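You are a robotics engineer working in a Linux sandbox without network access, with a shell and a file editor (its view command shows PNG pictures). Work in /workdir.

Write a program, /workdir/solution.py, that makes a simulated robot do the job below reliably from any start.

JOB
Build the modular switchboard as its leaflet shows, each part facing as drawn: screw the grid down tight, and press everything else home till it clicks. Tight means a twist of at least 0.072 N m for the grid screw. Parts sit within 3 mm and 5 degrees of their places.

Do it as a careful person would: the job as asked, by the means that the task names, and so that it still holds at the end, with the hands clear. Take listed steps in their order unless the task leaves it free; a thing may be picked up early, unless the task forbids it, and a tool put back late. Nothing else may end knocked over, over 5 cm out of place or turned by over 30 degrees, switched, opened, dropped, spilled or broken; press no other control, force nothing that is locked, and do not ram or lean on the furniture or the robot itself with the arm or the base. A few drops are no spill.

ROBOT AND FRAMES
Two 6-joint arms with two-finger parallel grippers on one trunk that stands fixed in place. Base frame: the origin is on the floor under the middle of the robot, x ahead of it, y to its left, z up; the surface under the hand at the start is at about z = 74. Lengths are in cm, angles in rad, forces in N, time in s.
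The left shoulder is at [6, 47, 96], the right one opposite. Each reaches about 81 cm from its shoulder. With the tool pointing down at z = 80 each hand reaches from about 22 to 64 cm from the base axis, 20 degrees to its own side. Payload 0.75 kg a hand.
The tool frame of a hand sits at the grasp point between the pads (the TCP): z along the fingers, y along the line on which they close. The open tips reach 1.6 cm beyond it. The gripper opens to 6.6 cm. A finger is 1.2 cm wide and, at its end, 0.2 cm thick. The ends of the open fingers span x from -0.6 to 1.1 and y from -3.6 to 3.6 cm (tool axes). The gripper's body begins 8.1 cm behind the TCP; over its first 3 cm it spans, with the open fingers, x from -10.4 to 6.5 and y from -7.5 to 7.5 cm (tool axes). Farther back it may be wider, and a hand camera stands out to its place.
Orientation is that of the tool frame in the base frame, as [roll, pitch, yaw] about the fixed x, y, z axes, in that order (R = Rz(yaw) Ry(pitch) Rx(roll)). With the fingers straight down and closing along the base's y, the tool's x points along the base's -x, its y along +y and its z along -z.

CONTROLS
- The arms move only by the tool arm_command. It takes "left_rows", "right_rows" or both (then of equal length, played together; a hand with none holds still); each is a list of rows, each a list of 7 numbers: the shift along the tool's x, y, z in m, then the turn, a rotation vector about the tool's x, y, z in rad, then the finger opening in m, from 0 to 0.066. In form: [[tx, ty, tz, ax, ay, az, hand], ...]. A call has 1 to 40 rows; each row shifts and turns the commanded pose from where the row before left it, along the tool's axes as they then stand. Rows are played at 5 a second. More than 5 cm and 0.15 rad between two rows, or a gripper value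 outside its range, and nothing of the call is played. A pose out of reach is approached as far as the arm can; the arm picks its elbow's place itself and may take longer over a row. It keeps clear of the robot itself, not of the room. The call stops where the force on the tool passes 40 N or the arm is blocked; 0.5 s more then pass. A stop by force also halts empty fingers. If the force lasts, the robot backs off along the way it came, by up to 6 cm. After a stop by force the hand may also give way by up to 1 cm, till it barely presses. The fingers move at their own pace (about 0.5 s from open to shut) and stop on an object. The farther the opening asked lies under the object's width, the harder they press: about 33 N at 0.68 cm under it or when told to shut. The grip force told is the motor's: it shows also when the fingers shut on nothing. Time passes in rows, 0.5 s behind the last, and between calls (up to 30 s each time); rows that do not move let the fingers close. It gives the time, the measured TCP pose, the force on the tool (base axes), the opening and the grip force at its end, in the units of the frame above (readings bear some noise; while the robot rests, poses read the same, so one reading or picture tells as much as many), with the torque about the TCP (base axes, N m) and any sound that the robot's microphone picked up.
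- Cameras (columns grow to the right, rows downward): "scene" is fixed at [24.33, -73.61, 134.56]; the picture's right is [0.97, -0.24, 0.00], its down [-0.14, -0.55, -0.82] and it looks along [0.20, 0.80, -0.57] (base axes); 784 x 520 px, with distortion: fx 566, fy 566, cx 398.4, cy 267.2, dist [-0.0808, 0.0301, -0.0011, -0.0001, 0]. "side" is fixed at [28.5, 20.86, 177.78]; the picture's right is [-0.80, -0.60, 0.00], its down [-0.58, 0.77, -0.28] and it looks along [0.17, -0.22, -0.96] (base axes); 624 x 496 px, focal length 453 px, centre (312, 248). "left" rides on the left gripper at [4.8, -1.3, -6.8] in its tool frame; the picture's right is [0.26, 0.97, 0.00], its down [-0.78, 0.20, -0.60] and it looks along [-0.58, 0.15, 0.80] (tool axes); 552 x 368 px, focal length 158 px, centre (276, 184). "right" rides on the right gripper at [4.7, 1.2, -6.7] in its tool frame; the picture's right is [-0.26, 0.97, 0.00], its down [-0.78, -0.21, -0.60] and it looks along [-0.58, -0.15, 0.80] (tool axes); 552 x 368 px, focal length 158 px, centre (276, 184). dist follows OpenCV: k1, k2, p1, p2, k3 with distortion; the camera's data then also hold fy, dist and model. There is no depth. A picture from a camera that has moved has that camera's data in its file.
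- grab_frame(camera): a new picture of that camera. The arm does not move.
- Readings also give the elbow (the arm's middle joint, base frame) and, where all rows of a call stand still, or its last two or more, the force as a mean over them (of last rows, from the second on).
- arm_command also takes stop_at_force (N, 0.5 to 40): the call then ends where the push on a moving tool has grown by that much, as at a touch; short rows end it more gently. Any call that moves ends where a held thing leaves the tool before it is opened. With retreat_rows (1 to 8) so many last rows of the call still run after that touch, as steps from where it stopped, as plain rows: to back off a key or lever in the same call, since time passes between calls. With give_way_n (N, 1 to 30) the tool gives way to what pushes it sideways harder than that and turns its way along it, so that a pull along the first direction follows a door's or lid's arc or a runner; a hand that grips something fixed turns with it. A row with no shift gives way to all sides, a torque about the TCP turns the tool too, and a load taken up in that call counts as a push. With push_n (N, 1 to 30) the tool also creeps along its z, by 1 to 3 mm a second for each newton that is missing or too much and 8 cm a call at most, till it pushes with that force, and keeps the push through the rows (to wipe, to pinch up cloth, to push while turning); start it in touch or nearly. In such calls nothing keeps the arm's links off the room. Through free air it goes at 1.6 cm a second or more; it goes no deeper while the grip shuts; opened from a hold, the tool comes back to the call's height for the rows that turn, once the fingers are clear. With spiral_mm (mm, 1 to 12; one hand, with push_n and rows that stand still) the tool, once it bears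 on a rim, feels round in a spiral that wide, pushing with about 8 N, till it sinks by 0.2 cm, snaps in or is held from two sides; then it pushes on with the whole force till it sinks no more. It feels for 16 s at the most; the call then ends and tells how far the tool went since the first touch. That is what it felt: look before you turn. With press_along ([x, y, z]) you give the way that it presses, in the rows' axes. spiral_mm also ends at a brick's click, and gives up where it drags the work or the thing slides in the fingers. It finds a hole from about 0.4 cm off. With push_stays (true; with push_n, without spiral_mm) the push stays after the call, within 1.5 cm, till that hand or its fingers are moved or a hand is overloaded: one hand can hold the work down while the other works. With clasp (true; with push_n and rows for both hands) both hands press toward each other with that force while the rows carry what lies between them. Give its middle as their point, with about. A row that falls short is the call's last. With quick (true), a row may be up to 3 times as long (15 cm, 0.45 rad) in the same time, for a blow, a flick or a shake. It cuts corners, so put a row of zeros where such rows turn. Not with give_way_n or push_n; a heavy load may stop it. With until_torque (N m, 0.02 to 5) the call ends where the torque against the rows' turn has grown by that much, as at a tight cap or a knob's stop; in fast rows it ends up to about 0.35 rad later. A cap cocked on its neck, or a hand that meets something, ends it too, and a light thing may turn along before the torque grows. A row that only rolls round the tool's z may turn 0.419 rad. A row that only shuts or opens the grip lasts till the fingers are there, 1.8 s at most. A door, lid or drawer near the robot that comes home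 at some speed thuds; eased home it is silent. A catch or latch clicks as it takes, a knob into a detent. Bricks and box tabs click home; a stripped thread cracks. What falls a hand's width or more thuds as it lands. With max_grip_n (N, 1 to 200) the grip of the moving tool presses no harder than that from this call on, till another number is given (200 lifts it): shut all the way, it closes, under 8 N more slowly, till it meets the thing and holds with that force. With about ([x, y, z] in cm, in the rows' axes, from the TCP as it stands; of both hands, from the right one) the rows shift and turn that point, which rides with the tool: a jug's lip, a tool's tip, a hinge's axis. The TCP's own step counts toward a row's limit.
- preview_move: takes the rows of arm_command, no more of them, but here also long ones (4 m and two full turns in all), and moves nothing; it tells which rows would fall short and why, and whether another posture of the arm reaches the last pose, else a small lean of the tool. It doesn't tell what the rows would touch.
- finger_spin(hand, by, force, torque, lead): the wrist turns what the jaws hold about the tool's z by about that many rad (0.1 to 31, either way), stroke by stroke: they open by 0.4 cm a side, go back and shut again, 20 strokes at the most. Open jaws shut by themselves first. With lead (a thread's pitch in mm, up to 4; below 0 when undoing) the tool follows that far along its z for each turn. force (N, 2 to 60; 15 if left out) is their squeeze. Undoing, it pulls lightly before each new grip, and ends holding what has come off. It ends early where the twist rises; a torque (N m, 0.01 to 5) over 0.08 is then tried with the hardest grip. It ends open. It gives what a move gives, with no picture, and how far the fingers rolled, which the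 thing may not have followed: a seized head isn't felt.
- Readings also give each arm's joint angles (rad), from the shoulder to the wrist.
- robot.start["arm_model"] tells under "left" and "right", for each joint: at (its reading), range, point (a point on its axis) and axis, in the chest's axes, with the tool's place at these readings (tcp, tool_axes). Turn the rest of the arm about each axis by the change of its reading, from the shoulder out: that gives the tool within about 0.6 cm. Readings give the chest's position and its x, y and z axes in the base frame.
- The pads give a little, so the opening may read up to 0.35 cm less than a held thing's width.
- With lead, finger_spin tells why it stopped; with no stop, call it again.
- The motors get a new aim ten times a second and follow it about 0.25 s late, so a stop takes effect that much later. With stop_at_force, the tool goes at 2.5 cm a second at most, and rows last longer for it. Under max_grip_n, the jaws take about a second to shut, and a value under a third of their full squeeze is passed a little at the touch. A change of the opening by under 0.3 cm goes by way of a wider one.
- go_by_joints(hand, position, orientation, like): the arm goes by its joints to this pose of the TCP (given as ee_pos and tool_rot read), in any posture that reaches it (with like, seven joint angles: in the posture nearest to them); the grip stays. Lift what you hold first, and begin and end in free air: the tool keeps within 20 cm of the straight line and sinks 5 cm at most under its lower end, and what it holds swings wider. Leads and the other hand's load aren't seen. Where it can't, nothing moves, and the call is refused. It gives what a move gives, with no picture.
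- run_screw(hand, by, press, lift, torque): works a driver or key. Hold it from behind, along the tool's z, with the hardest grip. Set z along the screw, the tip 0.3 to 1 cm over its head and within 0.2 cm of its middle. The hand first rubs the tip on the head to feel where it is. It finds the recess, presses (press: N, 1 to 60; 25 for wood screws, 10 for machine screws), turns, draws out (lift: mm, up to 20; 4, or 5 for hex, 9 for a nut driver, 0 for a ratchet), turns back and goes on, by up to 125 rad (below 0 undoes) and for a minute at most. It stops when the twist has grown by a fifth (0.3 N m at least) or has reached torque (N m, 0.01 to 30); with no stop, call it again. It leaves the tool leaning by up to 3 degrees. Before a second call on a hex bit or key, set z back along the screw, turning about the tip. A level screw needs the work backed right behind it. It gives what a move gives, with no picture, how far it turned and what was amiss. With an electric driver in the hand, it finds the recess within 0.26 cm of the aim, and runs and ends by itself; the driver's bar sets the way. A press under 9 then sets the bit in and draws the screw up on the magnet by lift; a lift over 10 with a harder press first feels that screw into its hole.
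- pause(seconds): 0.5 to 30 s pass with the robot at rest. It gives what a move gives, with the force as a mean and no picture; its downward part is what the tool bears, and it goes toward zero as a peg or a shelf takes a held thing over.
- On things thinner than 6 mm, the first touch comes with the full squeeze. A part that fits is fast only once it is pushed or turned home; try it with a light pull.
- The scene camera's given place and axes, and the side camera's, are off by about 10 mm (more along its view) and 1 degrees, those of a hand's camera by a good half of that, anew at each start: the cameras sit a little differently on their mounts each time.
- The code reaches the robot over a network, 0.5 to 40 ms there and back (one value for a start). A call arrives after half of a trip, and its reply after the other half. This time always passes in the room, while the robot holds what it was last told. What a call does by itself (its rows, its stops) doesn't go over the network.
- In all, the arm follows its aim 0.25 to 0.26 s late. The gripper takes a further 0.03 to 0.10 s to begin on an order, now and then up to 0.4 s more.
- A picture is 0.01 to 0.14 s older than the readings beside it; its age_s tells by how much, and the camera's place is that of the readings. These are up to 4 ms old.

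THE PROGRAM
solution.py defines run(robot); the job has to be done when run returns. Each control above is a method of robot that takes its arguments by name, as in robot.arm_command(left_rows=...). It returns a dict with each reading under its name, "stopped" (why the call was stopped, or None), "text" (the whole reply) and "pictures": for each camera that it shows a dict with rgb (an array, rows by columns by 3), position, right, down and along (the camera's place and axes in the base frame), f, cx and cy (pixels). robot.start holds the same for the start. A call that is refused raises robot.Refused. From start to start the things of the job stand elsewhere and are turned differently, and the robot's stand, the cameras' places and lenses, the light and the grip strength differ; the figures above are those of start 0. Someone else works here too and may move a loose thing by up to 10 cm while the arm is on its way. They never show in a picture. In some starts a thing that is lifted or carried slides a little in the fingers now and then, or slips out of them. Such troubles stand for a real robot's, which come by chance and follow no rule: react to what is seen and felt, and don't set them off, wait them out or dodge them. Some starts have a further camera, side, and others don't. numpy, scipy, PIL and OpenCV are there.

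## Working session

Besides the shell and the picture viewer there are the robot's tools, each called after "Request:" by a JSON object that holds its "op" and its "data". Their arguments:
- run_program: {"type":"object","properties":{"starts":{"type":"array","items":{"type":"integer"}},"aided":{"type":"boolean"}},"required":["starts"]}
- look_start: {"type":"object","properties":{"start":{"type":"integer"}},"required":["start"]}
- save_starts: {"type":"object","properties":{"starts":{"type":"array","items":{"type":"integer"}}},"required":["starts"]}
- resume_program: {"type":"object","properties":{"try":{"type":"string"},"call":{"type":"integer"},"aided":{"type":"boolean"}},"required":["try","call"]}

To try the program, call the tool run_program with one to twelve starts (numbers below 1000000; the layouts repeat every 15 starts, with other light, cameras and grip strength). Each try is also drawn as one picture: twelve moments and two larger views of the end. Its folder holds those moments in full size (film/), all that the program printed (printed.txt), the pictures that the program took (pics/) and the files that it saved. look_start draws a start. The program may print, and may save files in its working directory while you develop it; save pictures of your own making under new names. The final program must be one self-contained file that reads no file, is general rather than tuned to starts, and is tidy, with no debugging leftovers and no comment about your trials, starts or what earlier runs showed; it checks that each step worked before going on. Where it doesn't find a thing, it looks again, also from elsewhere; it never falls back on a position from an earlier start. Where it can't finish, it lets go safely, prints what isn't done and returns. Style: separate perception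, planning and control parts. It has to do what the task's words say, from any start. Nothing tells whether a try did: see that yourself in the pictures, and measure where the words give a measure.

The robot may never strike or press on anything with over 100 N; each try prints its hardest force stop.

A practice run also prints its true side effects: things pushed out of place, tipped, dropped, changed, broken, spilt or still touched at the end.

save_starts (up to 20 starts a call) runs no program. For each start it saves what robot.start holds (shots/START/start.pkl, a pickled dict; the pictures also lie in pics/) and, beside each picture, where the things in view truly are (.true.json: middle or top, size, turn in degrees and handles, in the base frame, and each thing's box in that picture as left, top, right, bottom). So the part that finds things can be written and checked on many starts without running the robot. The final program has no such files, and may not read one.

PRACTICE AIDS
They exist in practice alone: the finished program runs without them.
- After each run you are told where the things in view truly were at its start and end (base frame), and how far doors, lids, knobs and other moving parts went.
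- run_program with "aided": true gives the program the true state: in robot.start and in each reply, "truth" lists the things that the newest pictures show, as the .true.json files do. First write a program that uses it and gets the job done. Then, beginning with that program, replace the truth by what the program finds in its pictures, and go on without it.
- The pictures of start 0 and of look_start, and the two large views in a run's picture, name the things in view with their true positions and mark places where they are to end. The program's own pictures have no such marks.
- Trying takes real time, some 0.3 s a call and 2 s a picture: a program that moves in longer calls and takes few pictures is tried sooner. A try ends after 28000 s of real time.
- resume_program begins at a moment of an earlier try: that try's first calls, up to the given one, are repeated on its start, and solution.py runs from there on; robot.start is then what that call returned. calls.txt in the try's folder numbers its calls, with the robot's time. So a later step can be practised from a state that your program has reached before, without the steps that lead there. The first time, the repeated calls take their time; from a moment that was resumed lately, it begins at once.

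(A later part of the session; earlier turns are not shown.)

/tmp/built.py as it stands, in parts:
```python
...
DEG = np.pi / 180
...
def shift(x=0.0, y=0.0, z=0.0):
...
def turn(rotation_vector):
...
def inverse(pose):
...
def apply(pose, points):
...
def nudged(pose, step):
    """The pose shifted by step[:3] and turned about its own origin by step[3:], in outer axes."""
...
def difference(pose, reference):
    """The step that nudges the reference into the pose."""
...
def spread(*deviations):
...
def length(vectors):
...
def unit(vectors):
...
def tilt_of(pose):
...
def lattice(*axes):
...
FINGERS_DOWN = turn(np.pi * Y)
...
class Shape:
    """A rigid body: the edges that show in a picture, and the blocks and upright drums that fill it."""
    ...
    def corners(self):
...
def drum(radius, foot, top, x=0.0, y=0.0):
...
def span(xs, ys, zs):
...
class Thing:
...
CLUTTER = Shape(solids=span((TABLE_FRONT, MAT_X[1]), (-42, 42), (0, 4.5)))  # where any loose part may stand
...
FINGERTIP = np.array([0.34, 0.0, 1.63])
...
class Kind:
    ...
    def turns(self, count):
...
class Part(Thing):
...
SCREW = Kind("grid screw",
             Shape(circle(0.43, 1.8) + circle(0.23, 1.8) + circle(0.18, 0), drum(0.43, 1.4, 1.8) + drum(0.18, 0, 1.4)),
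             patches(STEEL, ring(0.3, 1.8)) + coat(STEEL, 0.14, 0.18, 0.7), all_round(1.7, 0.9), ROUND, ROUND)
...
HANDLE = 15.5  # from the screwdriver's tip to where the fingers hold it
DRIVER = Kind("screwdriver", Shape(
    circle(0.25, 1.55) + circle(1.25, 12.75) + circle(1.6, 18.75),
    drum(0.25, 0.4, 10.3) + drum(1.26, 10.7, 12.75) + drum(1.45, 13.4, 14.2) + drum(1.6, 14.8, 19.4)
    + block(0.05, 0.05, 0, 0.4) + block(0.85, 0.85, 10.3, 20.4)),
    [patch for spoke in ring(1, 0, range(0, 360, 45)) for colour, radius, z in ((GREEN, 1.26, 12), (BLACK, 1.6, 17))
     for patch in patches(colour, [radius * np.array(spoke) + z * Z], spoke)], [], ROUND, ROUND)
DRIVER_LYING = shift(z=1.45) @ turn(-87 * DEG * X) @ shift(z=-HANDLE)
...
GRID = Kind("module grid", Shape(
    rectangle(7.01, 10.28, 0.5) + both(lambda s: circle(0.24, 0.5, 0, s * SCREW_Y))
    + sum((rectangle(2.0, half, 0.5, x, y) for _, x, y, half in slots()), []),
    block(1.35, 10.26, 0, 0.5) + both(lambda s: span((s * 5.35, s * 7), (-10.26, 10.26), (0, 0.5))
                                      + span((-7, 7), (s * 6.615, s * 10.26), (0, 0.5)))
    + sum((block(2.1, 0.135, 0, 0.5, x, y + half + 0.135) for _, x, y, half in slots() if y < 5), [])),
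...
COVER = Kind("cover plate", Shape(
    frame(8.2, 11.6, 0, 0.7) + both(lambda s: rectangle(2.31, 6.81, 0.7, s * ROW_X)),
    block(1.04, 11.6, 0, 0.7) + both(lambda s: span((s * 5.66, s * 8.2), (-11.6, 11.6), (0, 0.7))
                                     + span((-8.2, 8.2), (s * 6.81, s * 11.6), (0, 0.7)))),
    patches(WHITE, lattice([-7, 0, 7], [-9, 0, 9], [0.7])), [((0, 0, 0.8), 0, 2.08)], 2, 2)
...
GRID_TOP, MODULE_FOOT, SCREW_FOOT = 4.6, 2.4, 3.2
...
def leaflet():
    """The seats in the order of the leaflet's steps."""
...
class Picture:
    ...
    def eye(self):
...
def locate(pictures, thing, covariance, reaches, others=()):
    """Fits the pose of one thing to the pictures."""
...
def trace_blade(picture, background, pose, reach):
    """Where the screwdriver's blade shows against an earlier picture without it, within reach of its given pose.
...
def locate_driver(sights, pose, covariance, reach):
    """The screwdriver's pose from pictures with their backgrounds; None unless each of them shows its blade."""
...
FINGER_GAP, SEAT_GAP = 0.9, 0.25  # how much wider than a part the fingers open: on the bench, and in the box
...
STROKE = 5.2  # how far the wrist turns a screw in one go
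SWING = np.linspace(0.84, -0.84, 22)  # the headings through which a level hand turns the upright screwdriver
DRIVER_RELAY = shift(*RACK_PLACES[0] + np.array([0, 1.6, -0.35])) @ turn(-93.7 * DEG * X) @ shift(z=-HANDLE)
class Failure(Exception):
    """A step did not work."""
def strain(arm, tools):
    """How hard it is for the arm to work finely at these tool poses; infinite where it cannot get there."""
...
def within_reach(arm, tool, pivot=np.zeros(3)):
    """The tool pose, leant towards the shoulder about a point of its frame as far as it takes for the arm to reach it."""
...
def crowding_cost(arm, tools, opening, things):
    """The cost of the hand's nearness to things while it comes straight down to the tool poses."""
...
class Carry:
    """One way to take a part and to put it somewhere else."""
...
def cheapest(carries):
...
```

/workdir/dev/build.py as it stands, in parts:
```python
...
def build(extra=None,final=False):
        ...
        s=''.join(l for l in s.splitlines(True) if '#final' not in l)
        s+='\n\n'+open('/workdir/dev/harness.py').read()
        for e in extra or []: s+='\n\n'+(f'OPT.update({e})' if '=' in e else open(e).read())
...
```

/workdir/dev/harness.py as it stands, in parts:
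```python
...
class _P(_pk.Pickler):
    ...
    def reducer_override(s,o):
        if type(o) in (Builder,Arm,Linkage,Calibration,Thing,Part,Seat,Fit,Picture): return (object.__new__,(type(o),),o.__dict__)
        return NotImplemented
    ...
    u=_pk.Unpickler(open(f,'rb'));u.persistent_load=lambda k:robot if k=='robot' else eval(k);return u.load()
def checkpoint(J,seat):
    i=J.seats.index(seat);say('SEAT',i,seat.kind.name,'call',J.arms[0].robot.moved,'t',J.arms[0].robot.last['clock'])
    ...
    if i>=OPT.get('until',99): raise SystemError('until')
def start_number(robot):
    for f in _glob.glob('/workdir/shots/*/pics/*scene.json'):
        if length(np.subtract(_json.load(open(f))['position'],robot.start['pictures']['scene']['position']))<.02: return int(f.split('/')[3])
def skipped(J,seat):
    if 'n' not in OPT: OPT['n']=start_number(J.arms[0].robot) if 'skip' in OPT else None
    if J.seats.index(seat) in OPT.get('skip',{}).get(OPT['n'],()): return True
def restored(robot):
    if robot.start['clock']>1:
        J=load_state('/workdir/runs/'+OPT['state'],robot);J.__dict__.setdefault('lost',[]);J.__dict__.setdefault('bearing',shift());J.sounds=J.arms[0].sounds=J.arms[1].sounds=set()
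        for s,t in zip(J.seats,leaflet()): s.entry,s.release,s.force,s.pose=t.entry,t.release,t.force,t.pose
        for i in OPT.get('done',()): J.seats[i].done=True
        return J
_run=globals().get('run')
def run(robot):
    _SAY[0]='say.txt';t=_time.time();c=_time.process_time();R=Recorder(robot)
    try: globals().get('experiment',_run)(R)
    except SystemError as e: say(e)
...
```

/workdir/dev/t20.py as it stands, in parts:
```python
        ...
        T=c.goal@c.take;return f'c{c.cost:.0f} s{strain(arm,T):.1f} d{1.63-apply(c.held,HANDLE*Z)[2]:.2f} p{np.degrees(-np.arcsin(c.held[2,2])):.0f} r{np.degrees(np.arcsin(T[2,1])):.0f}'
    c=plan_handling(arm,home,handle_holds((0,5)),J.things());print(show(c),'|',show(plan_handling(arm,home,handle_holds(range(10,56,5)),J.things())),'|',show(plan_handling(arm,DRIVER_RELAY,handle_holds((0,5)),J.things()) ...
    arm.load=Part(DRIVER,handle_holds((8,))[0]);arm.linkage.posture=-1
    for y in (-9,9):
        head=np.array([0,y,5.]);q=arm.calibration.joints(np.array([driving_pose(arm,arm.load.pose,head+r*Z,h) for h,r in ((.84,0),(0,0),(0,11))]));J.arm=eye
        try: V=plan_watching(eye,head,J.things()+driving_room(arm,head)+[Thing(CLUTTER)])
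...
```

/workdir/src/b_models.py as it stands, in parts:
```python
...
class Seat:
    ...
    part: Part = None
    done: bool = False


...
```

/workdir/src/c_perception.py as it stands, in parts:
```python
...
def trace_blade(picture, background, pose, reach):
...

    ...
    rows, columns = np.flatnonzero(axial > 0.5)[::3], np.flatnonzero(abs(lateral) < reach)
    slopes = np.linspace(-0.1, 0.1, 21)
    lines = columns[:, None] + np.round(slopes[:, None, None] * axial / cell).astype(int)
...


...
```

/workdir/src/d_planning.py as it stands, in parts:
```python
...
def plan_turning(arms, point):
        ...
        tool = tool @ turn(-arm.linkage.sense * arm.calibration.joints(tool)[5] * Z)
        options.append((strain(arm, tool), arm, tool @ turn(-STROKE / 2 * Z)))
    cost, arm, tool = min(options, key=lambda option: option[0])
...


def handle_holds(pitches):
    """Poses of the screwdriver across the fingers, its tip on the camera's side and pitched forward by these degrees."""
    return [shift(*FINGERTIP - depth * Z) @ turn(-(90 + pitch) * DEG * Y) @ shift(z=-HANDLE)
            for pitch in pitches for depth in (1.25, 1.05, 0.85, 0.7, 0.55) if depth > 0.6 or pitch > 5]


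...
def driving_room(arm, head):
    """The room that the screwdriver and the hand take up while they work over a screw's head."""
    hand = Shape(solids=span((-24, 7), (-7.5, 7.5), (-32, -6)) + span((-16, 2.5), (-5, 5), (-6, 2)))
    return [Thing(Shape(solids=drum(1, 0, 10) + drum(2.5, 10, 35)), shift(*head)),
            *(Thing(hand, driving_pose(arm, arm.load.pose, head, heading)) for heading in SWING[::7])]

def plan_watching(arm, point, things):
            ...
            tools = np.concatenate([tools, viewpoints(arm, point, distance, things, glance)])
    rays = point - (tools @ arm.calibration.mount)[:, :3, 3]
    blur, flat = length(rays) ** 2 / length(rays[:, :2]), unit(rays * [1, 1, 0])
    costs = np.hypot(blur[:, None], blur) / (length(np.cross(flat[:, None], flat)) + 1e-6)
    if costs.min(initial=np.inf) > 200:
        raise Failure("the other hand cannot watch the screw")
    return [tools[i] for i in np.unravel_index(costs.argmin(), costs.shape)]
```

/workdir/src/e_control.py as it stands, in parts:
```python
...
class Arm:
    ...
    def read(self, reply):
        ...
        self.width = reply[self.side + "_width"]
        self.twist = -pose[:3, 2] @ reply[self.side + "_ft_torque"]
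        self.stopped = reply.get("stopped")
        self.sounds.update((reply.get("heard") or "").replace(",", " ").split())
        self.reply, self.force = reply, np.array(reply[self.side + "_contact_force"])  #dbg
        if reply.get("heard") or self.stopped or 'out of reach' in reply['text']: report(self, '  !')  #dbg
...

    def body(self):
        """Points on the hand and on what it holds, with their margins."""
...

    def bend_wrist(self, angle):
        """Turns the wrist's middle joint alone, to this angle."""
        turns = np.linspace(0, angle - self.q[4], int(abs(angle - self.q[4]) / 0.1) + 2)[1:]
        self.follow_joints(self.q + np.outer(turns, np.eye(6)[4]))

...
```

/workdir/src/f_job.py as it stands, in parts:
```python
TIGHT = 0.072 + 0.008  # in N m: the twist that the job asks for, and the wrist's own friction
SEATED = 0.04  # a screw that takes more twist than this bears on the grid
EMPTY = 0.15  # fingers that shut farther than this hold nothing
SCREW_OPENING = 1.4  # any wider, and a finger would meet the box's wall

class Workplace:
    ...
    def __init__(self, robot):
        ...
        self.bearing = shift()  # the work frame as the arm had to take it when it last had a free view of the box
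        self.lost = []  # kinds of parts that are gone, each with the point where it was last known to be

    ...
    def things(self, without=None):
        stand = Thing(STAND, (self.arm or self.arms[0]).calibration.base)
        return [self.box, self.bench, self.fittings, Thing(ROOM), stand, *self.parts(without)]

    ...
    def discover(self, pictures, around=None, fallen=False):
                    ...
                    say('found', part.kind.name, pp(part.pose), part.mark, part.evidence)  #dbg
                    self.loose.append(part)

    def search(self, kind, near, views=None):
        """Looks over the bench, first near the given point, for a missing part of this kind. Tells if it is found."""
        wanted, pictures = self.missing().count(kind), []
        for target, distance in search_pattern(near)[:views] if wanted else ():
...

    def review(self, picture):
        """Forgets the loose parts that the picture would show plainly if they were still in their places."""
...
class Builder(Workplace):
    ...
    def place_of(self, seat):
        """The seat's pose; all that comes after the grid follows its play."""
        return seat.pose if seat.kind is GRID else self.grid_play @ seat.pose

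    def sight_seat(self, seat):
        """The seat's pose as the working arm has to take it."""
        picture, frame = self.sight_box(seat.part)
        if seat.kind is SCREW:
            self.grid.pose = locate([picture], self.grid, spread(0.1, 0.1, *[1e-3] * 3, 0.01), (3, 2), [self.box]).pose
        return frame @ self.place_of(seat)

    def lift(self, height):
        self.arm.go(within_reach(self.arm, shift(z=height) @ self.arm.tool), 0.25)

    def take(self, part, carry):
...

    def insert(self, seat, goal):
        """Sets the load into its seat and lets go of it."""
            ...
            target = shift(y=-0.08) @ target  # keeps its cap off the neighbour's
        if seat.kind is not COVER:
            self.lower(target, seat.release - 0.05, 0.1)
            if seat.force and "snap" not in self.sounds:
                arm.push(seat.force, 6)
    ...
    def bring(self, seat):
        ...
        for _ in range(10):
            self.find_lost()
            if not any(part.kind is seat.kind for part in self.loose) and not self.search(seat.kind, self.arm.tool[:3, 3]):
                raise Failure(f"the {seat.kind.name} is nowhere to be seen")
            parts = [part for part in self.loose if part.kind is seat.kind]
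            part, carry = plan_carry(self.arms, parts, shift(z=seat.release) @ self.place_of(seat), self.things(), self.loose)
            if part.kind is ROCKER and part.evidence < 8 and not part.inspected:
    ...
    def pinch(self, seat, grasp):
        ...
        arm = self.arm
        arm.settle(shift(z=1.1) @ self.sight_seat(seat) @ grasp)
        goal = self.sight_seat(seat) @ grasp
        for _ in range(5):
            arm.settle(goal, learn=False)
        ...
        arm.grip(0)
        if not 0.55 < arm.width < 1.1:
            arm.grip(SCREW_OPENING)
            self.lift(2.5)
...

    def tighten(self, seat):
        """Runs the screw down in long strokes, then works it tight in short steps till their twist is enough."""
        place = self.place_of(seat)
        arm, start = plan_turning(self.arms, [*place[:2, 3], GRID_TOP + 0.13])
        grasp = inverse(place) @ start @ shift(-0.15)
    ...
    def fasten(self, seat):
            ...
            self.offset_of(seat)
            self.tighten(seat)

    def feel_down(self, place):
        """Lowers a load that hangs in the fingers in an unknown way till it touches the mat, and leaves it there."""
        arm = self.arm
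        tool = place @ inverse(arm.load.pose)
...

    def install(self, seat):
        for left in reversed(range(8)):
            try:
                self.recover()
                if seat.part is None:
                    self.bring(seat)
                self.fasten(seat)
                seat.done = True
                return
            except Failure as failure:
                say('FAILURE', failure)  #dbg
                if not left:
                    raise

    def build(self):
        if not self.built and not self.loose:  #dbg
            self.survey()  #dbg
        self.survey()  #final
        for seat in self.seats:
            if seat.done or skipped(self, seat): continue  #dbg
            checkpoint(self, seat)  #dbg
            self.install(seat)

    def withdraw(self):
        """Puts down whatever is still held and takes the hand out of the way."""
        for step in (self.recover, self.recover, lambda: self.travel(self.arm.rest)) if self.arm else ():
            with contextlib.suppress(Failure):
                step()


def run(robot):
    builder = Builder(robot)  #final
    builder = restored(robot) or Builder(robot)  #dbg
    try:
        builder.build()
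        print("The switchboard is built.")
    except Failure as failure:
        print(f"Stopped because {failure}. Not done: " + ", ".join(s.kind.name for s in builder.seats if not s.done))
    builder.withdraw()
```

```bash
cd /workdir && cat > /tmp/a.py <<'E'
from dev.ed import sub
# ---- planning
sub('d','options.append((strain(arm, tool), arm,','options.append((strain(arm, tool) + 100 * tilt_of(tool @ FINGERS_DOWN), arm,')
sub('d','''def handle_holds(pitches):
...
    return cheapest(carries)
''','''def handle_holds(stations, pitches, depths):
    """Poses of the screwdriver across the fingers, with its tip on the camera's side and pitched forward."""
    return [shift(*FINGERTIP - depth * Z) @ turn(-(90 + pitch) * DEG * Y) @ shift(z=-station)
            for station, pitch, depth in lattice(stations, pitches, depths)]


WORKING_HOLDS = handle_holds([HANDLE], [0, 5], [1.25, 1.1, 0.95, 0.8])
FAR_HOLDS = handle_holds([HANDLE, HANDLE + 3], [0, 10, 20, 25, 30, 35], [1.05, 0.85, 0.7, 0.55])


def plan_handling(arm, pose, holds, things):
    """The best of these holds for a screwdriver that lies at the pose. The goal is that pose, spun to suit the hand."""
    spun, width, carries = pose @ np.array(DRIVER.turns(120)), 2 * DRIVER.shape.high[0], []
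    for hold in holds:
        tools, fingertip = spun @ inverse(hold), apply(inverse(hold), FINGERTIP)
        costs = strain(arm, tools) + 10 * (1 + tools[:, 2, 2]) - 8 * length(fingertip[:2]) + abs(fingertip[2] - HANDLE)
        usable = np.flatnonzero((costs < 20) & (tools[:, 2, 2] < -0.6))
        if len(usable):
            costs = costs[usable] + crowding_cost(arm, tools[usable], width + FINGER_GAP, things)
            carries.append(Carry(costs.min(), arm, inverse(hold), width + FINGER_GAP, hold, width, spun[usable[costs.argmin()]]))
    return cheapest(carries)


def plan_laying(arm, places, things):
    """The first of these places at which the hand can let go of the screwdriver, just above it if need be."""
    for place, rise in itertools.product(places, (0.1, 0.35, 0.6)):
        carry = plan_handling(arm, shift(z=rise) @ place, [arm.load.pose], things)
        if np.isfinite(carry.cost):
            return carry.goal
    raise Failure("there is no place to put the screwdriver down")
''')
sub('d','''    hand = Shape(solids=span((-24, 7)
...
shift(*head)),''','''    hand = Shape(solids=span((-24, 3.5), (-5.8, 5.8), (-32, -3)) + span((0, 6.6), (-3, 3), (-10, -6)))
    return [Thing(Shape(solids=drum(0.5, 0, 10) + drum(2, 10, 35)), shift(*head)),''')
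sub('d','''    blur, flat = length(rays) ** 2
...
+ 1e-6)
''','''    blur = length(rays) / np.sqrt(length(unit(rays)[:, :2]))
    joints = arm.calibration.joints(tools)
    costs = np.hypot(blur[:, None], blur) / (length(np.cross(unit(rays)[:, None], unit(rays))) + 1e-6)
    costs *= 1 + 0.06 * length(joints[:, None] - joints)
''')
sub('d','''    rays = point - (tools @ arm.calibration.mount)[:, :3, 3]
''','''    rays = (tools @ arm.calibration.mount)[:, :3, 3] - point
    easy = (arm.calibration.joints(tools)[:, 4] > 0.5) & (unit(rays)[:, 2] > 0.4)
    tools, rays = tools[easy], rays[easy]
''')
sub('c','slopes = np.linspace(-0.1, 0.1, 21)','slopes = np.linspace(-0.07, 0.07, 25) * reach')
# ---- control
sub('e','''        self.twist = -pose[:3, 2] @ reply[self.side + "_ft_torque"]
''','''        self.force, self.torque = (np.array(reply[self.side + name]) for name in ("_contact_force", "_ft_torque"))
''')
sub('e','''self.reply, self.force = reply, np.array(reply[self.side + "_contact_force"])  #dbg''','self.reply = reply  #dbg')
sub('e','''    def body(self):''','''    def twist_about(self, point):
        """The torque on the tool about the upright through the point, in N m."""
        return (self.torque + np.cross(self.tool[:3, 3] - point, self.force) / 100)[2]

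    def body(self):''')
sub('e','''    def bend_wrist(self, angle):
...
np.eye(6)[4]))
''','''    def move_joints(self, goal):
        """Turns all joints evenly to these angles."""
        self.follow_joints(np.linspace(self.q, goal, int(abs(goal - self.q).max() / 0.09) + 2)[1:])

    def wait(self):
        self.read(self.robot.pause(seconds=0.5))
''')
# ---- job
sub('f','''TIGHT = 0.072 + 0.008
...
bears on the grid
''','''TIGHT = 2 * 0.072  # in N m: twice the twist that the job asks for, as the arm's own friction blurs the reading
THREAD = 39  # how far a screw turns from its first bite till its head bears on the grid
''')
sub('f','''        self.lost = []  #''','''        self.keep_out = []  # the room that the other arm takes up while both are over the bench
        self.driver_home = None
        self.lost = []  #''')
sub('f','stand, *self.parts(without)]','stand, *self.keep_out, *self.parts(without)]')
sub('f','''                    self.loose.append(part)

    def search''','''                    self.loose.append(part)
                    if part.kind is DRIVER and self.driver_home is None:
                        self.driver_home = part.pose

    def search''')
sub('f','''    def review(self, picture):''','''    def supply(self, kind):
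        """The loose parts of this kind; they are searched for if none is known."""
        self.find_lost()
        if not any(part.kind is kind for part in self.loose) and not self.search(kind, self.arm.tool[:3, 3]):
            raise Failure(f"the {kind.name} is nowhere to be seen")
        return [part for part in self.loose if part.kind is kind]

    def review(self, picture):''')
sub('f','''            self.find_lost()
            if not any(part.kind is seat.kind
...
if part.kind is seat.kind]
''','''            parts = self.supply(seat.kind)
''')
sub('f','''        """The seat's pose; all that comes after the grid follows its play."""
...
        return frame @ self.place_of(seat)
''','''        """The seat's pose; all that the grid bears follows its play."""
        return seat.pose if seat.kind in (GRID, SCREW) else self.grid_play @ seat.pose

    def sight_seat(self, seat):
        """The seat's pose as the working arm has to take it. A screw has to pass the grid's hole first."""
        picture, frame = self.sight_box(seat.part)
        if seat.kind is not SCREW:
            return frame @ self.place_of(seat)
        self.grid.pose = locate([picture], self.grid, spread(0.1, 0.1, *[1e-3] * 3, 0.01), (3, 2), [self.box]).pose
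        return frame @ self.grid_play @ seat.pose
''')
sub('f','''    def insert(self, seat, goal):''','''    def find_thread(self, seat, target):
        """Feels a screw that has passed the grid into the mouth of the box's thread."""
        arm = self.arm
        for _ in range(3):
            if self.height_over(target) < seat.release + 0.2:
                return
            arm.push(4, 3, spiral_mm=2)
            say('thread', dd(difference(arm.tool @ arm.load.pose, target)), arm.force)  #dbg
        if self.height_over(target) > seat.release + 0.3:
            raise Failure("the screw does not find its thread")

    def insert(self, seat, goal):''')
sub('f','''        if seat.kind is not COVER:
            self.lower(target, seat.release - 0.05, 0.1)
''','''        if seat.kind is SCREW:
            target = inverse(self.grid_play) @ target
            self.lower(target, seat.release - 0.15, 0.06)
            self.find_thread(seat, target)
        elif seat.kind is not COVER:
            self.lower(target, seat.release - 0.05, 0.1)
''')
sub('f','''        arm.settle(shift(z=1.1) @ self.sight_seat(seat) @ grasp)
        goal = self.sight_seat(seat) @ grasp
''','''        goal = self.sight_box(seat.part)[1] @ grasp
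        arm.settle(shift(z=0.9) @ goal)
''')
sub('f','''        if not 0.55 < arm.width < 1.1:
''','''        if not 0.62 < arm.width < 1.0:
            say('pinch', self.d[:3], arm.width)  #dbg
''')
sub('f','''    def tighten(self, seat):
...
        seat.part.pose = self.place_of(seat)
''','''    def run_down(self, seat):
        """Spins the screw in with the fingers till its head bears on the grid."""
        arm, start = plan_turning(self.arms, [*seat.pose[:2, 3], GRID_TOP + 0.13])
        grasp = start @ shift(-0.15)
        self.use(arm).opening = SCREW_OPENING
        self.travel(within_reach(arm, shift(z=1.5) @ grasp))
        while seat.turned < THREAD + 2:
            self.pinch(seat, grasp)
            before = arm.q[5]
            arm.roll(STROKE, until_torque=0.2)
            angle = abs(arm.q[5] - before)
            say('stroke', self.d[:3], angle, bool(arm.stopped), 'w', arm.width, arm.force[2], arm.torque[2], screws_truth(self))  #dbg
            seat.turned += max(angle, STROKE / 2)
            arm.grip(SCREW_OPENING)
            self.lift(1.3)
            arm.roll(-angle)
        self.lift(1.0)
        arm.grip(3)
        if self.offset_of(seat)[1][2] > 0.25:
            seat.turned = THREAD / 2
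            raise Failure("the screw has not gone down")
        seat.part.pose = seat.pose
''')
sub('f','self.tighten(seat)\n','self.run_down(seat)\n')
sub('b','''    done: bool = False
''','''    turned: float = 0.0  # how far the fingers have spun a screw
    done: bool = False
''')
sub('f','''    def feel_down(self, place):
...
    builder.withdraw()''','''    def install(self, seat):
        if seat.part is None:
            self.bring(seat)
        self.fasten(seat)
        seat.done = True

    def feel_down(self, place):
        """Lowers a load that hangs in the fingers in an unknown way till it touches the mat, and leaves it there."""
        arm = self.arm
        tool = place @ inverse(arm.load.pose)
        self.travel(within_reach(arm, shift(z=min(arm.load.shape.radius, 14)) @ tool))
        drop = -arm.tool[2, :3] * (apply(arm.tool, FINGERTIP)[2] - apply(place, arm.load.shape.corners())[:, 2].min() - 0.5)
        arm.play([np.r_[drop / 30, 0, 0, 0]] * 30, stop_at_force=12)
        self.loose.append(self.let_go(place))
        self.lose(self.loose[-1])


class Driving:
    """One hand turns a screw with the upright screwdriver while the other one's camera guides its tip."""

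    HOVER, PRESS = 0.8, -0.7  # the heights over the head at which the tip is aimed

    def __init__(self, workplace, seat):
        self.workplace, self.screw = workplace, seat.part
        self.arm, self.watcher = workplace.arms
        self.head = apply(seat.pose, SCREW.shape.high * Z)
        self.views = []  # the watcher's poses, each with a picture without the screwdriver

    def pose(self, heading, rise):
        return driving_pose(self.arm, self.arm.load.pose, self.head + rise * Z, heading)

    def picture_from(self, view):
        if length(difference(view, self.watcher.tool)) > 0.5:
            self.workplace.travel(view)
        return self.workplace.sight_box(self.screw)[0]

    def post_watcher(self):
        """Holds the screwdriver high over the screw while the watcher finds its places and sees the bare head."""
        workplace, arm = self.workplace, self.arm
        arm.move_joints(arm.calibration.joints(self.pose(0.6 * SWING[0], 11)))
        workplace.arm, workplace.keep_out, self.watcher.opening = self.watcher, driving_room(arm, self.head), 0.5
        views = plan_watching(self.watcher, self.head, [*workplace.things(), Thing(CLUTTER)])
        self.views = [(view, self.picture_from(view)) for view in views]
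        fit = locate([picture for _, picture in self.views], self.screw, spread(0.06, 0.06, 0.1, *[1e-3] * 3), (3, 2))
        self.head = apply(fit.pose, SCREW.shape.high * Z)
        say('head', self.head, fit.found, fit.sought, [np.round(p.eye - self.head) for _, p in self.views])  #dbg

    def aim(self, heading, rise):
        """Brings the tip over the head by sight. Gives the hold with which the arm has to reckon at this heading."""
        arm = self.arm
        for _ in range(7):
            goal = self.pose(heading, rise)
            arm.go(goal, 0.3)
            for _ in range(2):
                arm.settle(goal)
            self.views.reverse()
            sights = [(self.picture_from(view), background) for view, background in self.views]
            expected, reach = arm.tool @ arm.load.pose, 0.8 + 0.75 * rise
            seen = locate_driver(sights, expected, spread(*np.multiply([0.4, 0.4, 0.4, 0.03, 0.03, 1e-3], reach)), reach)
            snap('obs', self.workplace, expected)  #dbg
            if seen is None:
                raise Failure("the screwdriver's tip is not to be seen")
            say('tip', heading, rise, dd(difference(seen, expected)), seen[:3, 3] - self.head, trace_blade.seen[1], self.workplace.fit.found, self.workplace.fit.sought)  #dbg
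            arm.load.pose = inverse(arm.tool) @ seen
            if rise == self.HOVER and length(seen[:2, 3] - self.head[:2]) < 0.5 and tilt_of(seen) < 0.03:
                return arm.load.pose
            rise = max(rise / 2, self.HOVER)
        raise Failure("the screwdriver's tip does not come over the screw")

    def swing(self, headings, rise, holds):
        """Swings the hand round the tip. Gives the twist that the arm reads at the end."""
        arm, poses = self.arm, []
        for heading in headings:
            share = (heading - SWING[0]) / (SWING[-1] - SWING[0])
            arm.load.pose = nudged(holds[0], share * difference(holds[-1], holds[0]))
            poses.append(self.pose(heading, rise))
        arm.follow(poses)
        return arm.twist_about(self.head)

    def stroke(self, holds, friction):
        """Sets the tip into the recess and turns in small steps till the screw is tight. Gives the twist at the end."""
        arm, width = self.arm, self.arm.width
        for _ in range(3):
            arm.settle(self.pose(SWING[0], 0.3))
            if length((arm.tool @ arm.load.pose)[:2, 3] - self.head[:2]) < 0.06:
                break
        arm.go(self.pose(SWING[0], self.PRESS), 0.04)
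        for heading, free in zip(SWING[1:], friction):
            twists = [self.swing([heading], self.PRESS, holds) - free]
            while np.mean(twists) > TIGHT and len(twists) < 5:
                arm.wait()
                twists.append(arm.twist_about(self.head) - free)
            say('  turn', heading, np.array(twists), (arm.tool @ arm.load.pose)[:3, 3] - self.head, arm.width, arm.force[2], screws_truth(self.workplace, True))  #dbg
            if np.mean(twists) > TIGHT or arm.width < width - 0.05:
                break
        self.swing([min(heading + 0.1, SWING[0])], self.PRESS, holds)
        arm.go(shift(z=self.HOVER + 0.4) @ arm.tool, 0.06)
        if arm.width < width - 0.05 and np.mean(twists) < TIGHT:
            raise Failure("the screwdriver slips in the fingers")
        self.swing(SWING[SWING >= heading][::-1], self.HOVER, holds)
        return np.mean(twists)

    def tighten(self):
        """Gives the twist that the screw has taken, over what the arm's friction shows in a swing through the air."""
        self.post_watcher()
        first = self.aim(SWING[0], 3.2)
        friction = [self.swing([heading], self.HOVER, [first]) for heading in SWING[1:]]
        say('friction', np.array(friction))  #dbg
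        friction = np.polyval(np.polyfit(SWING[1:], friction, 4), SWING[1:])
        last = self.aim(SWING[-1], self.HOVER)
        self.swing(SWING[::-1], self.HOVER, [first, last])
        drift = None
        for _ in range(10):
            first = self.aim(SWING[0], self.HOVER)
            drift = difference(last, first) if drift is None else drift
            twist = self.stroke([first, nudged(first, drift)], friction)
            if twist > TIGHT:
                return twist
        raise Failure("the screw does not get tight")


class Job(Builder):
    """Goes through the leaflet's steps, and tries again where one of them fails."""

    def __init__(self, robot):
        super().__init__(robot)
        self.progress = 0

    def steps(self):
        """What is to be done, in words and as functions."""
        steps, screws = [("find the parts", self.survey)], [seat for seat in self.seats if seat.kind is SCREW]
        for seat in self.seats:
            steps.append((f"fit the {seat.kind.name}", functools.partial(self.install, seat)))
            if seat is screws[-1]:
                steps += [("tighten a grid screw", functools.partial(self.tighten, screw)) for screw in screws]
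                steps.append(("put the screwdriver back", self.return_driver))
        return steps

    def take_driver(self, holds):
        """Takes the screwdriver in the best of these holds. Tells whether any of them is possible."""
        driver, = self.supply(DRIVER)
        carry = plan_handling(self.arms[0], driver.pose, holds, self.things(driver))
        if np.isfinite(carry.cost):
            say('PLAN driver', carry.cost, driver.pose[:3, 3], carry.held[:3, 2:].T, carry.arm.calibration.joints(carry.goal @ carry.take))  #dbg
            driver.pose = carry.goal
            self.take(driver, carry)
        return np.isfinite(carry.cost)

    def raise_driver(self):
        """Takes the screwdriver across the fingers, by way of the empty rack where it lies far off, and stands it up."""
        arm = self.use(self.arms[0])
        if not arm.load and not self.take_driver(WORKING_HOLDS):
            if self.take_driver(FAR_HOLDS):
                self.set_down(plan_laying(arm, [DRIVER_RELAY], self.things()))
            if not self.take_driver(WORKING_HOLDS):
                raise Failure("the hand cannot take the screwdriver where it lies")
        if arm.linkage.posture > 0:
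            self.travel(arm.calibration.tool(arm.station(1.1)))
            arm.move_joints(arm.station(-0.6))
        else:
            arm.go(within_reach(arm, shift(z=4) @ arm.tool), 0.4)

    def level_driver(self):
        """Sends the watching hand away and bends the other one's wrist down again."""
        arm = self.arms[0]
        if self.keep_out or arm.q[4] < 0.2:
            self.use(arm)
            self.keep_out = []
            if arm.q[4] < -0.4:
                self.lift(3)
            arm.move_joints(arm.station(-0.6))
            arm.move_joints(arm.station(1.1))

    def tighten(self, seat):
        self.raise_driver()
        print(f"A grid screw took a twist of {Driving(self, seat).tighten():.2f} N m.")

    def return_driver(self):
        """Lays the screwdriver back into its rest; by way of the empty rack, for another hold, where that is far off."""
        arm = self.arms[0]
        self.level_driver()
        for _ in range(3):
            if arm.load:
                self.check_hold(arm.picture())
                self.set_down(plan_laying(arm, [self.driver_home, DRIVER_RELAY], self.things()))
                self.confirm(self.loose[-1], arm.picture())
            driver, = self.supply(DRIVER)
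            if length(apply(driver.pose, [0 * Z, HANDLE * Z]) - apply(self.driver_home, [0 * Z, HANDLE * Z])).max() < 2.5:
                return
            carry = plan_handling(arm, self.driver_home, FAR_HOLDS, self.things(driver))
            if np.isinf(carry.cost) or not (self.take_driver([carry.held]) or self.take_driver(FAR_HOLDS)):
                break
        raise Failure("the screwdriver does not get back into its rest")

    def recover(self):
        """Frees the working hand after a step has failed."""
        for arm in self.arms:
            if arm.opening == 0:
                arm.grip(0 if arm.load else arm.width + 0.6)
            if arm.load and arm.width < EMPTY:
                self.lost.append((arm.load.kind, arm.tool[:3, 3]))
                arm.load = None
        self.level_driver()
        arm = self.arm
        if arm and arm.load:
            if arm.load.kind is DRIVER:
                place = plan_laying(arm, [self.driver_home, DRIVER_RELAY], self.things())
            else:
                place = plan_set_down(arm, self.things())
            try:
                self.set_down(place)
            except Failure:
                if not arm.load or arm.width < EMPTY:
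                    raise
                self.feel_down(place)

    def persist(self, step, attempts=8):
        for attempt in range(attempts):
            try:
                if attempt:
                    self.recover()
                return step()
            except Failure as failure:
                say('FAILURE', failure)  #dbg
                if attempt == attempts - 1:
                    raise

    def build(self):
        for _, step in self.steps():  #final
        for _, step in self.steps()[self.progress:]:  #dbg
            if not checkpoint(self): self.progress += 1; continue  #dbg
            self.persist(step)
            self.progress += 1

    def withdraw(self):
        """Puts down whatever is still held and takes the hand out of the way."""
        for step in (self.recover, self.recover, lambda: self.travel(self.arm.rest)) if self.arm else ():
            with contextlib.suppress(Failure):
                step()


def run(robot):
    job = Job(robot)  #final
    job = restored(robot) or Job(robot)  #dbg
    try:
        job.build()
        print("The switchboard is built.")
    except Failure as failure:
        print(f"Stopped because {failure}. Not done: " + ", ".join(name for name, _ in job.steps()[job.progress:]))
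    job.withdraw()''')
sub('e','''    def twist_about(self''','''    def station(self, bend):
        """Joint angles with room for the wrist to bend up or down like this, on the way from the shoulder to the box."""
        outward = -apply(self.calibration.base, self.linkage.shoulder)
        return np.array([self.linkage.sense * np.arctan2(outward[1], outward[0]), 0, 2.06, 0, bend, 0])

    def twist_about(self''')
p='/workdir/dev/harness.py';s=open(p).read()
s=s.replace("(Builder,Arm,","(Job,Builder,Arm,")
i=s.index('def checkpoint');j=s.index('def start_number')
s=s[:i]+'''def checkpoint(J):
    i=J.progress
    if 'n' not in OPT: OPT['n']=start_number(J.arms[0].robot) if isinstance(OPT.get('skip'),dict) else None
    sk=OPT.get('skip',())
    if i in (sk.get(OPT['n'],()) if isinstance(sk,dict) else sk): return False
    say('SEAT',i,J.steps()[i][0],'call',J.arms[0].robot.moved,'t',J.arms[0].robot.last['clock'])
    with open(f'state{i}.pkl','wb') as f: _P(f).dump(J)
    if i>=OPT.get('until',99): raise SystemError('until')
    return True
def screws_truth(J,new=False):
    R=J.arms[0].robot
    if not R.truth or (new and not OPT.get('watch')): return ''
    if new: J.arm.picture();snap('obs',J,J.arms[0].tool@J.arms[0].load.pose)
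    return [(t['yaw'],t['centre'][2]) for t in R.truth if t['name']=='grid screw' and t['centre'][2]>78]
'''+s[j:]
i=s.index('def skipped');j=s.index("_run=globals")
s=s[:i]+'''def restored(robot):
    if robot.start['clock']>1:
        J=load_state('/workdir/runs/'+OPT['state'],robot);J.__class__=Job
        if 'keep_out' not in J.__dict__:
            J.keep_out=[];J.driver_home=shift(15.25,5.8)@DRIVER_LYING;J.loose.append(Part(DRIVER,J.driver_home));n=sum(s.done for s in J.seats);J.progress=n+1+3*(n>5)
        for a in J.arms: a.read(robot.start)
        for s,t in zip(J.seats,leaflet()): s.entry,s.release,s.force,s.pose=t.entry,t.release,t.force,t.pose
        J.progress=OPT.get('progress',J.progress)
        return J
'''+s[j:]
open(p,'w').write(s)
E
python3 - < /tmp/a.py && python3 dev/build.py final && python3 dev/build.py && sed -i 's/handle_holds((0,5))/WORKING_HOLDS/g; s/handle_holds(range(10,56,5))/FAR_HOLDS/; s/handle_holds((8,))/handle_holds([HANDLE],[8],[1.1])/; s/;J.arm=eye/;J.arm=eye;eye.opening=eye.width=.5/' dev/t20.py && time python3 -m dev.t20
```

```text
2398 lines
2529 lines
(40.2, -3) none | c-2 s1.0 d0.70 p25 r-12 | c-10 s0.0 d1.25 p-0 r-0
    -9 q2 [0.94 1.53 1.43] q4 [-1.08 -0.46 -0.19] [(13, -28, 50), (20, -146, 27)] [[0.7, 1.4, 1.9], [-0.5, 0.5, 1.6]]
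    9 q2 [1.79 2.19 2.08] q4 [-1.2  -0.78 -0.41] [(15, -21, 51), (20, -134, 24)] [[0.3, 0.8, 1.9], [-0.7, 0.8, 1.5]]
(40.2, 2) c-3 s1.2 d0.80 p5 r-15 | c-4 s0.4 d0.85 p20 r-9 | c-10 s0.0 d1.25 p-0 r-0
    -9 q2 [1.25 1.74 1.64] q4 [-1.11 -0.57 -0.27] [(13, -28, 50), (20, -134, 24)] [[0.7, 1.4, 2.0], [-0.9, 0.6, 1.6]]
    9 q2 [1.94 2.33 2.22] q4 [-1.23 -0.84 -0.43] [(17, -30, 47), (20, -130, 33)] [[0.5, 0.8, 1.8], [-0.2, 0.6, 1.2]]
(40.2, 7) c-6 s0.8 d1.10 p5 r-6 | c-6 s0.3 d1.05 p10 r-6 | c-10 s0.0 d1.25 p-0 r-0
    -9 q2 [1.49 1.93 1.83] q4 [-1.14 -0.66 -0.34] [(13, -28, 50), (20, -134, 24)] [[0.7, 1.4, 2.1], [-0.8, 0.6, 1.6]]
    9 q2 [2.07 2.46 2.34] q4 [-1.26 -0.89 -0.44] [(16, -49, 43), (23, -137, 28)] [[0.6, 0.9, 2.2], [-0.1, 0.9, 1.5]]
(40.2, 12) c-7 s0.1 d1.10 p5 r-6 | c-7 s0.2 d1.05 p-0 r-6 | c-10 s0.0 d1.25 p-0 r-0
    -9 q2 [1.69 2.1  2.  ] q4 [-1.18 -0.73 -0.39] [(13, -28, 50), (20, -134, 24)] [[0.7, 1.4, 2.2], [-0.7, 0.7, 1.6]]
    9 q2 [2.19 2.57 2.44] q4 [-1.3  -0.94 -0.44] [(19, -129, 33), (26, -52, 24)] [[0.2, 0.6, 1.3], [0.6, 0.8, 2.5]]
(40.2, 17) c-7 s0.0 d1.10 p-0 r-6 | c-7 s0.0 d1.05 p-0 r-6 | c-10 s0.0 d1.25 p-0 r-0
    -9 q2 [1.85 2.25 2.14] q4 [-1.21 -0.8  -0.42] [(15, -21, 51), (20, -134, 24)] [[0.3, 0.9, 2.0], [-0.7, 0.8, 1.5]]
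    9 q2 [2.28 2.67 2.52] q4 [-1.32 -0.97 -0.43] [(26, -66, 40), (26, -139, 26)] [[0.4, 0.8, 2.7], [0.3, 0.6, 1.7]]
(45.2, 2) none | c-0 s1.5 d0.55 p25 r-15 | c-10 s0.0 d1.25 p-0 r-0
    -9 q2 [1.06 1.61 1.5 ] q4 [-1.09 -0.5  -0.22] [(13, -28, 50), (20, -134, 24)] [[0.7, 1.5, 2.0], [-0.8, 0.5, 1.4]]
    9 q2 [1.79 2.19 2.09] q4 [-1.2  -0.78 -0.41] [(17, -45, 48), (23, -134, 24)] [[0.2, 0.7, 2.4], [-0.6, 0.9, 1.4]]
(45.2, 17) c-6 s0.5 d1.10 p5 r-6 | c-6 s0.3 d1.05 p10 r-6 | c-10 s0.0 d1.25 p-0 r-0
    -9 q2 [1.7  2.11 2.01] q4 [-1.18 -0.74 -0.39] [(15, -37, 54), (23, -134, 24)] [[-0.0, 0.9, 2.5], [-0.6, 0.8, 1.4]]
    9 q2 [2.13 2.52 2.39] q4 [-1.28 -0.91 -0.44] [(22, -125, 25), (23, -78, 29)] [[-0.1, 0.6, 1.1], [-0.2, 0.5, -2.8]]
(50.2, 2) none | c4 s1.5 d-0.95 p30 r-24 | c-10 s0.0 d1.25 p-0 r-0
    -9 q2 [0.78 1.44 1.33] q4 [-1.08 -0.42 -0.15] [(15, -21, 51), (20, -134, 24)] [[0.5, 0.9, 1.6], [-0.7, 0.5, 1.3]]
    9 q2 [1.62 2.04 1.94] q4 [-1.16 -0.71 -0.37] [(19, -129, 33), (20, -58, 37)] [[0.4, 0.6, 0.8], [0.3, 0.7, 2.6]]
real	1m16.486s
user	1m14.472s
sys	0m2.111s
```

```bash
cd /workdir && for s in 1 6; do sed -n '/SEAT 1 /,$p' runs/044_start$s/say.txt | head -4 | cut -c1-230; done; sed -n '/SEAT 6 /,$p' runs/044_start0/say.txt | grep -v look | head -32 | cut -c1-200; grep -n -B3 "lost" runs/044_start{0,5,7,9}/say.txt | grep -v look | cut -c1-170 | head -50
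```

```text
[192] SEAT 1 green earth bar call 191 t 276.4
[192] PLAN green earth bar [17.14 -20.52 0.01] y0.1 t0.4 right 4.34 True tool [17.13 -22.63 1.98] y90.2 t12.0 [-3. -2.1 2.74] y90.0 t12.0
[192] FAILURE there is no free way for the arm
[192] PLAN green earth bar [17.14 -20.52 0.01] y0.1 t0.4 right 4.34 True tool [17.13 -22.63 1.98] y90.2 t12.0 [-3. -2.1 2.74] y90.0 t12.0
[173] SEAT 1 green earth bar call 172 t 245.0
[173] PLAN green earth bar [17.1 -20.54 0.05] y0.1 t0.1 right 3.92 True tool [17.1 -22.65 2.02] y90.1 t12.1 [-3. -2.1 2.74] y90.0 t12.0
[173] FAILURE there is no free way for the arm
[173] PLAN green earth bar [17.1 -20.54 0.05] y0.1 t0.1 right 3.92 True tool [17.1 -22.65 2.02] y90.1 t12.1 [-3. -2.1 2.74] y90.0 t12.0
[871] SEAT 6 white rocker switch call 870 t 1121.9
[871] PLAN white rocker switch [-8. -16.8 0.03] y-74.1 t0.1 right 10.63 [-10.6 -8. 0. ] y90.0 t0.0 tool [-7.66 -16.7 4.16] y15.9 t0.1 [-10.94 -8. 4.13] y180.0 t0.0
[876] confirm white rocker switch 1.17 <3 4 -0|0.1 -0.1 0.5> 6.73
[879] confirm white rocker switch 1.16 <-2 1 0|0.1 -0.0 -0.0> 4.07
[881] at <3 7 -1|0.2 -0.1 0.1> [1.7 0.7 1.6]
[884] held 64 66 <-1 3 0|-0.2 -0.1 0.0> w 4.38
[891] set down <2 6 6|0.3 0.0 -0.3> [-5.1 -6.1 4.3]
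[893] PLAN white rocker switch [-10.6 -8. 0. ] y90.0 t0.0 left 5.62 True tool [-10.99 -8. 4.11] y-0.0 t36.0 [3.39 3.82 6.66] y-90.1 t36.0
[898] confirm white rocker switch 0.76 <6 2 2|-0.0 -0.5 -0.1> 12.0
[901] confirm white rocker switch 0.73 <-3 -2 2|-0.0 -0.4 -0.1> 12.0
[903] at <-1 13 -14|0.4 0.1 -0.2> [2.8 -5.6 -2.6]
[906] held 67 67 <-3 -2 -1|0.3 -0.7 -0.5> w 4.38
[909] align 4.2 0.51 <8 50 -53|8.6 -0.5 -0.2> box 218 273 [3.37 3.26 2.38] y-0.2 t0.3 hold 59 65 <62 2 30|0.1 8.6 0.6>
[913] align 4.2 0.08 <3 -8 15|-0.3 -0.4 -0.3> box 249 301 [3.38 3.26 2.39] y-0.1 t0.4 hold 49 64 <-2 1 1|0.0 -0.2 0.2>
[914] align 2.62 0.44 <7 -8 175|-0.6 -0.5 -0.3> box 247 299 [3.34 3.24 2.37] y-0.1 t0.5 hold 50 64 <-2 0 1|0.0 -0.3 0.1>
[916] align 2.62 0.05 <-4 -1 0|-0.2 0.3 0.2> box 243 304 [3.36 3.25 2.4 ] y-0.3 t0.4 hold 48 64 <-0 -1 0|0.2 -0.1 -0.0>
[917] lower 1.5 <4 -9 186|-0.4 0.1 0.1> [-6.1 4.1 4.7]
[919] align 2.62 1.27 <13 127 -13|27.6 -0.2 0.2> box 237 312 [3.41 3.27 2.39] y-0.3 t0.4 hold 92 103 <114 3 -93|-0.3 28.1 0.2>
[924] align 2.62 0.09 <5 -7 -9|0.3 0.1 -0.6> box 206 276 [3.4 3.33 2.43] y0.2 t0.3 hold 76 103 <-0 1 0|0.0 -0.1 0.1>
[929] align 2.62 0.01 <1 1 -2|0.3 0.3 -0.2> box 203 274 [3.4 3.34 2.48] y0.3 t0.3 hold 78 103 <-0 0 0|0.1 -0.0 0.1>
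[930] lower 1.5 <2 2 140|0.2 -0.0 -0.1> [-5.7 3.1 2.9]
[931] lower 0.1 <22 -13 124|-1.0 0.4 0.1> [-12.4 9.6 11.7]
[932] push <21 -13 123|-1.0 0.4 0.0> [-5.5 5.8 8.2]
[936] offset [(10, 19), (10, 22), (22, 27), (27, 41), (18, 44), (42, 62)] <-2 -1 103|0.3 0.4 0.1>
[943] press 7 <16 -17 174|-0.0 -0.9 -0.3> [-7.6 6.6 7.9]
[946] offset [(10, 46), (20, 48), (9, 48), (12, 54), (13, 55), (16, 55)] <-1 2 40|-0.2 0.0 -0.3>
[953] press 11.9 <12 -9 169|-0.2 -1.0 -0.4> [-6.3 5.5 12.5]
[956] offset [(6, 46), (18, 48), (11, 48), (13, 54), (13, 55), (16, 55)] <-1 3 41|-0.3 -0.1 -0.3>
[956] lost white rocker switch [3.39 3.43 2.4 ] y-0.1 t0.0
[956] FAILURE the white rocker switch does not sit in its place
[962] found white rocker switch [-1.29 -2.49 4.09] y90.4 t0.2 0.71 0.44
[965] confirm white rocker switch 0.0
runs/044_start0/say.txt-79-[199] PLAN blue neutral bar [-9.1 -30.5 0. ] y30.0 t0.0 right 14.07 True tool [-10.39 -28.26 1.91] y-60.0 t36.0 [3. -2.59 2.67] y90.0 t36.0
runs/044_start0/say.txt-80-[202] confirm blue neutral bar 0.98 <10 -19 2|-0.2 -0.0 -0.5> 0.0
runs/044_start0/say.txt-81-[205] confirm blue neutral bar 0.44 <0 2 1|-0.0 0.0 -0.2> 0.0
runs/044_start0/say.txt:82:[205] lost blue neutral bar [-9. -30.69 0.02] y29.5 t0.2
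--
runs/044_start0/say.txt-260-[946] offset [(10, 46), (20, 48), (9, 48), (12, 54), (13, 55), (16, 55)] <-1 2 40|-0.2 0.0 -0.3>
runs/044_start0/say.txt-261-[953] press 11.9 <12 -9 169|-0.2 -1.0 -0.4> [-6.3 5.5 12.5]
runs/044_start0/say.txt-262-[956] offset [(6, 46), (18, 48), (11, 48), (13, 54), (13, 55), (16, 55)] <-1 3 41|-0.3 -0.1 -0.3>
runs/044_start0/say.txt:263:[956] lost white rocker switch [3.39 3.43 2.4 ] y-0.1 t0.0
--
runs/044_start0/say.txt-267-[962] found white rocker switch [-1.29 -2.49 4.09] y90.4 t0.2 0.71 0.44
runs/044_start0/say.txt-269-[965] confirm white rocker switch 0.0
runs/044_start0/say.txt:270:[965] lost white rocker switch [-1.29 -2.49 4.09] y90.4 t0.2
--
runs/044_start0/say.txt-280-[991] set down <6 3 4|0.2 -0.0 0.1> [-5.7 -6.2 1.1]
runs/044_start0/say.txt-281-[993] PLAN white rocker switch [-10.6 -8. 0. ] y90.0 t0.0 left 5.62 True tool [-10.99 -8. 4.11] y-0.0 t36.0 [3.39 3.82 6.66] y-90.1 t36.0
runs/044_start0/say.txt-282-[998] confirm white rocker switch 0.79 <6 -6 3|-0.0 -0.4 0.2> 12.0
runs/044_start0/say.txt:283:[998] lost white rocker switch [-4.13 -7.76 4.6 ] y-179.9 t0.1
--
runs/044_start5/say.txt-65-[159] SEAT 0 blue neutral bar call 158 t 243.5
runs/044_start5/say.txt-66-[159] PLAN blue neutral bar [ 9.49 -15.9 -0.03] y36.2 t0.1 right 7.8 True tool [10.88 -17.79 1.94] y126.2 t24.1 [3. -2.35 2.73] y90.0 t24.0
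runs/044_start5/say.txt-67-[163] confirm blue neutral bar 0.92 <-11 14 1|-0.0 -0.0 0.4> 0.0
runs/044_start5/say.txt:68:[163] lost grid screw [16.15 -14.24 0.02] y-0.0 t0.0
--
runs/044_start5/say.txt-72-[169] found grid screw [16.14 -14.22 -0.01] y0.0 t0.0 0.77 0.0
runs/044_start5/say.txt-73-[169] PLAN blue neutral bar [ 9.38 -15.76 -0.02] y36.6 t0.1 right 7.75 True tool [10.78 -17.64 1.95] y126.6 t24.0 [3. -2.35 2.73] y90.0 t24.0
runs/044_start5/say.txt-74-[172] confirm blue neutral bar 0.92 <4 -3 0|-0.1 0.0 -0.2> 0.0
runs/044_start5/say.txt:75:[172] lost grid screw [16.14 -14.22 -0.01] y0.0 t0.0
--
runs/044_start5/say.txt-80-[178] PLAN blue neutral bar [ 9.42 -15.79 -0.01] y36.5 t0.2 right 7.74 True tool [10.82 -17.67 1.96] y126.4 t24.0 [3. -2.35 2.73] y90.0 t24.0
runs/044_start5/say.txt-81-[181] confirm blue neutral bar 0.92 <-1 0 1|0.0 0.1 0.1> 0.0
runs/044_start5/say.txt-82-[184] confirm blue neutral bar 0.81 <2 2 -1|-0.0 -0.0 0.2> 0.0
runs/044_start5/say.txt:83:[184] lost grid screw [16.17 -14.21 -0.01] y0.0 t0.0
--
runs/044_start5/say.txt-163-[482] set down <20 22 31|0.6 -0.3 -0.0> [-3.6 -5.7 7.9]
runs/044_start5/say.txt-164-[484] PLAN grid screw [-9.1 -12.5 0. ] y0.0 t0.0 left 1.99 True tool [-9.21 -12.69 2.86] y-120.0 t6.0 [-0.13 9.08 6.51] y-179.9 t6.0
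runs/044_start5/say.txt-165-[489] confirm grid screw 0.09 <49 5 -0|0.0 -0.0 -0.0> 0.0
runs/044_start5/say.txt:166:[489] lost grid screw [-9.1 -12.5 0. ] y0.0 t0.0
--
runs/044_start5/say.txt-171-[495] found grid screw [-8.58 -12.28 -0. ] y0.0 t0.0 0.86 0.0
runs/044_start5/say.txt-172-[495] PLAN grid screw [-8.58 -12.28 -0. ] y0.0 t0.0 left 2.35 True tool [-8.75 -12.57 2.83] y-120.0 t0.0 [0.43 9.08 6.48] y0.1 t0.0
runs/044_start5/say.txt-173-[498] confirm grid screw 0.33 <-7 6 -0|-0.0 -0.0 -0.0> 0.0
runs/044_start5/say.txt:174:[498] lost grid screw [-8.58 -12.28 -0. ] y0.0 t0.0
--
runs/044_start5/say.txt-178-[504] found grid screw [-8.58 -12.28 -0.01] y0.0 t0.0 0.84 0.0
runs/044_start5/say.txt-179-[504] PLAN grid screw [-8.58 -12.28 -0.01] y0.0 t0.0 left 2.35 True tool [-8.75 -12.57 2.82] y-120.0 t0.0 [0.43 9.08 6.48] y0.1 t0.0
runs/044_start5/say.txt-180-[507] confirm grid screw 0.39 <-10 8 -0|-0.0 -0.0 -0.0> 0.0
runs/044_start5/say.txt:181:[507] lost grid screw [-8.58 -12.28 -0.01] y0.0 t0.0
--
runs/044_start5/say.txt-186-[513] PLAN grid screw [-8.57 -12.27 -0.01] y-0.0 t0.0 left 2.34 True tool [-8.74 -12.57 2.82] y-120.0 t0.0 [0.43 9.08 6.48] y0.1 t0.0
```

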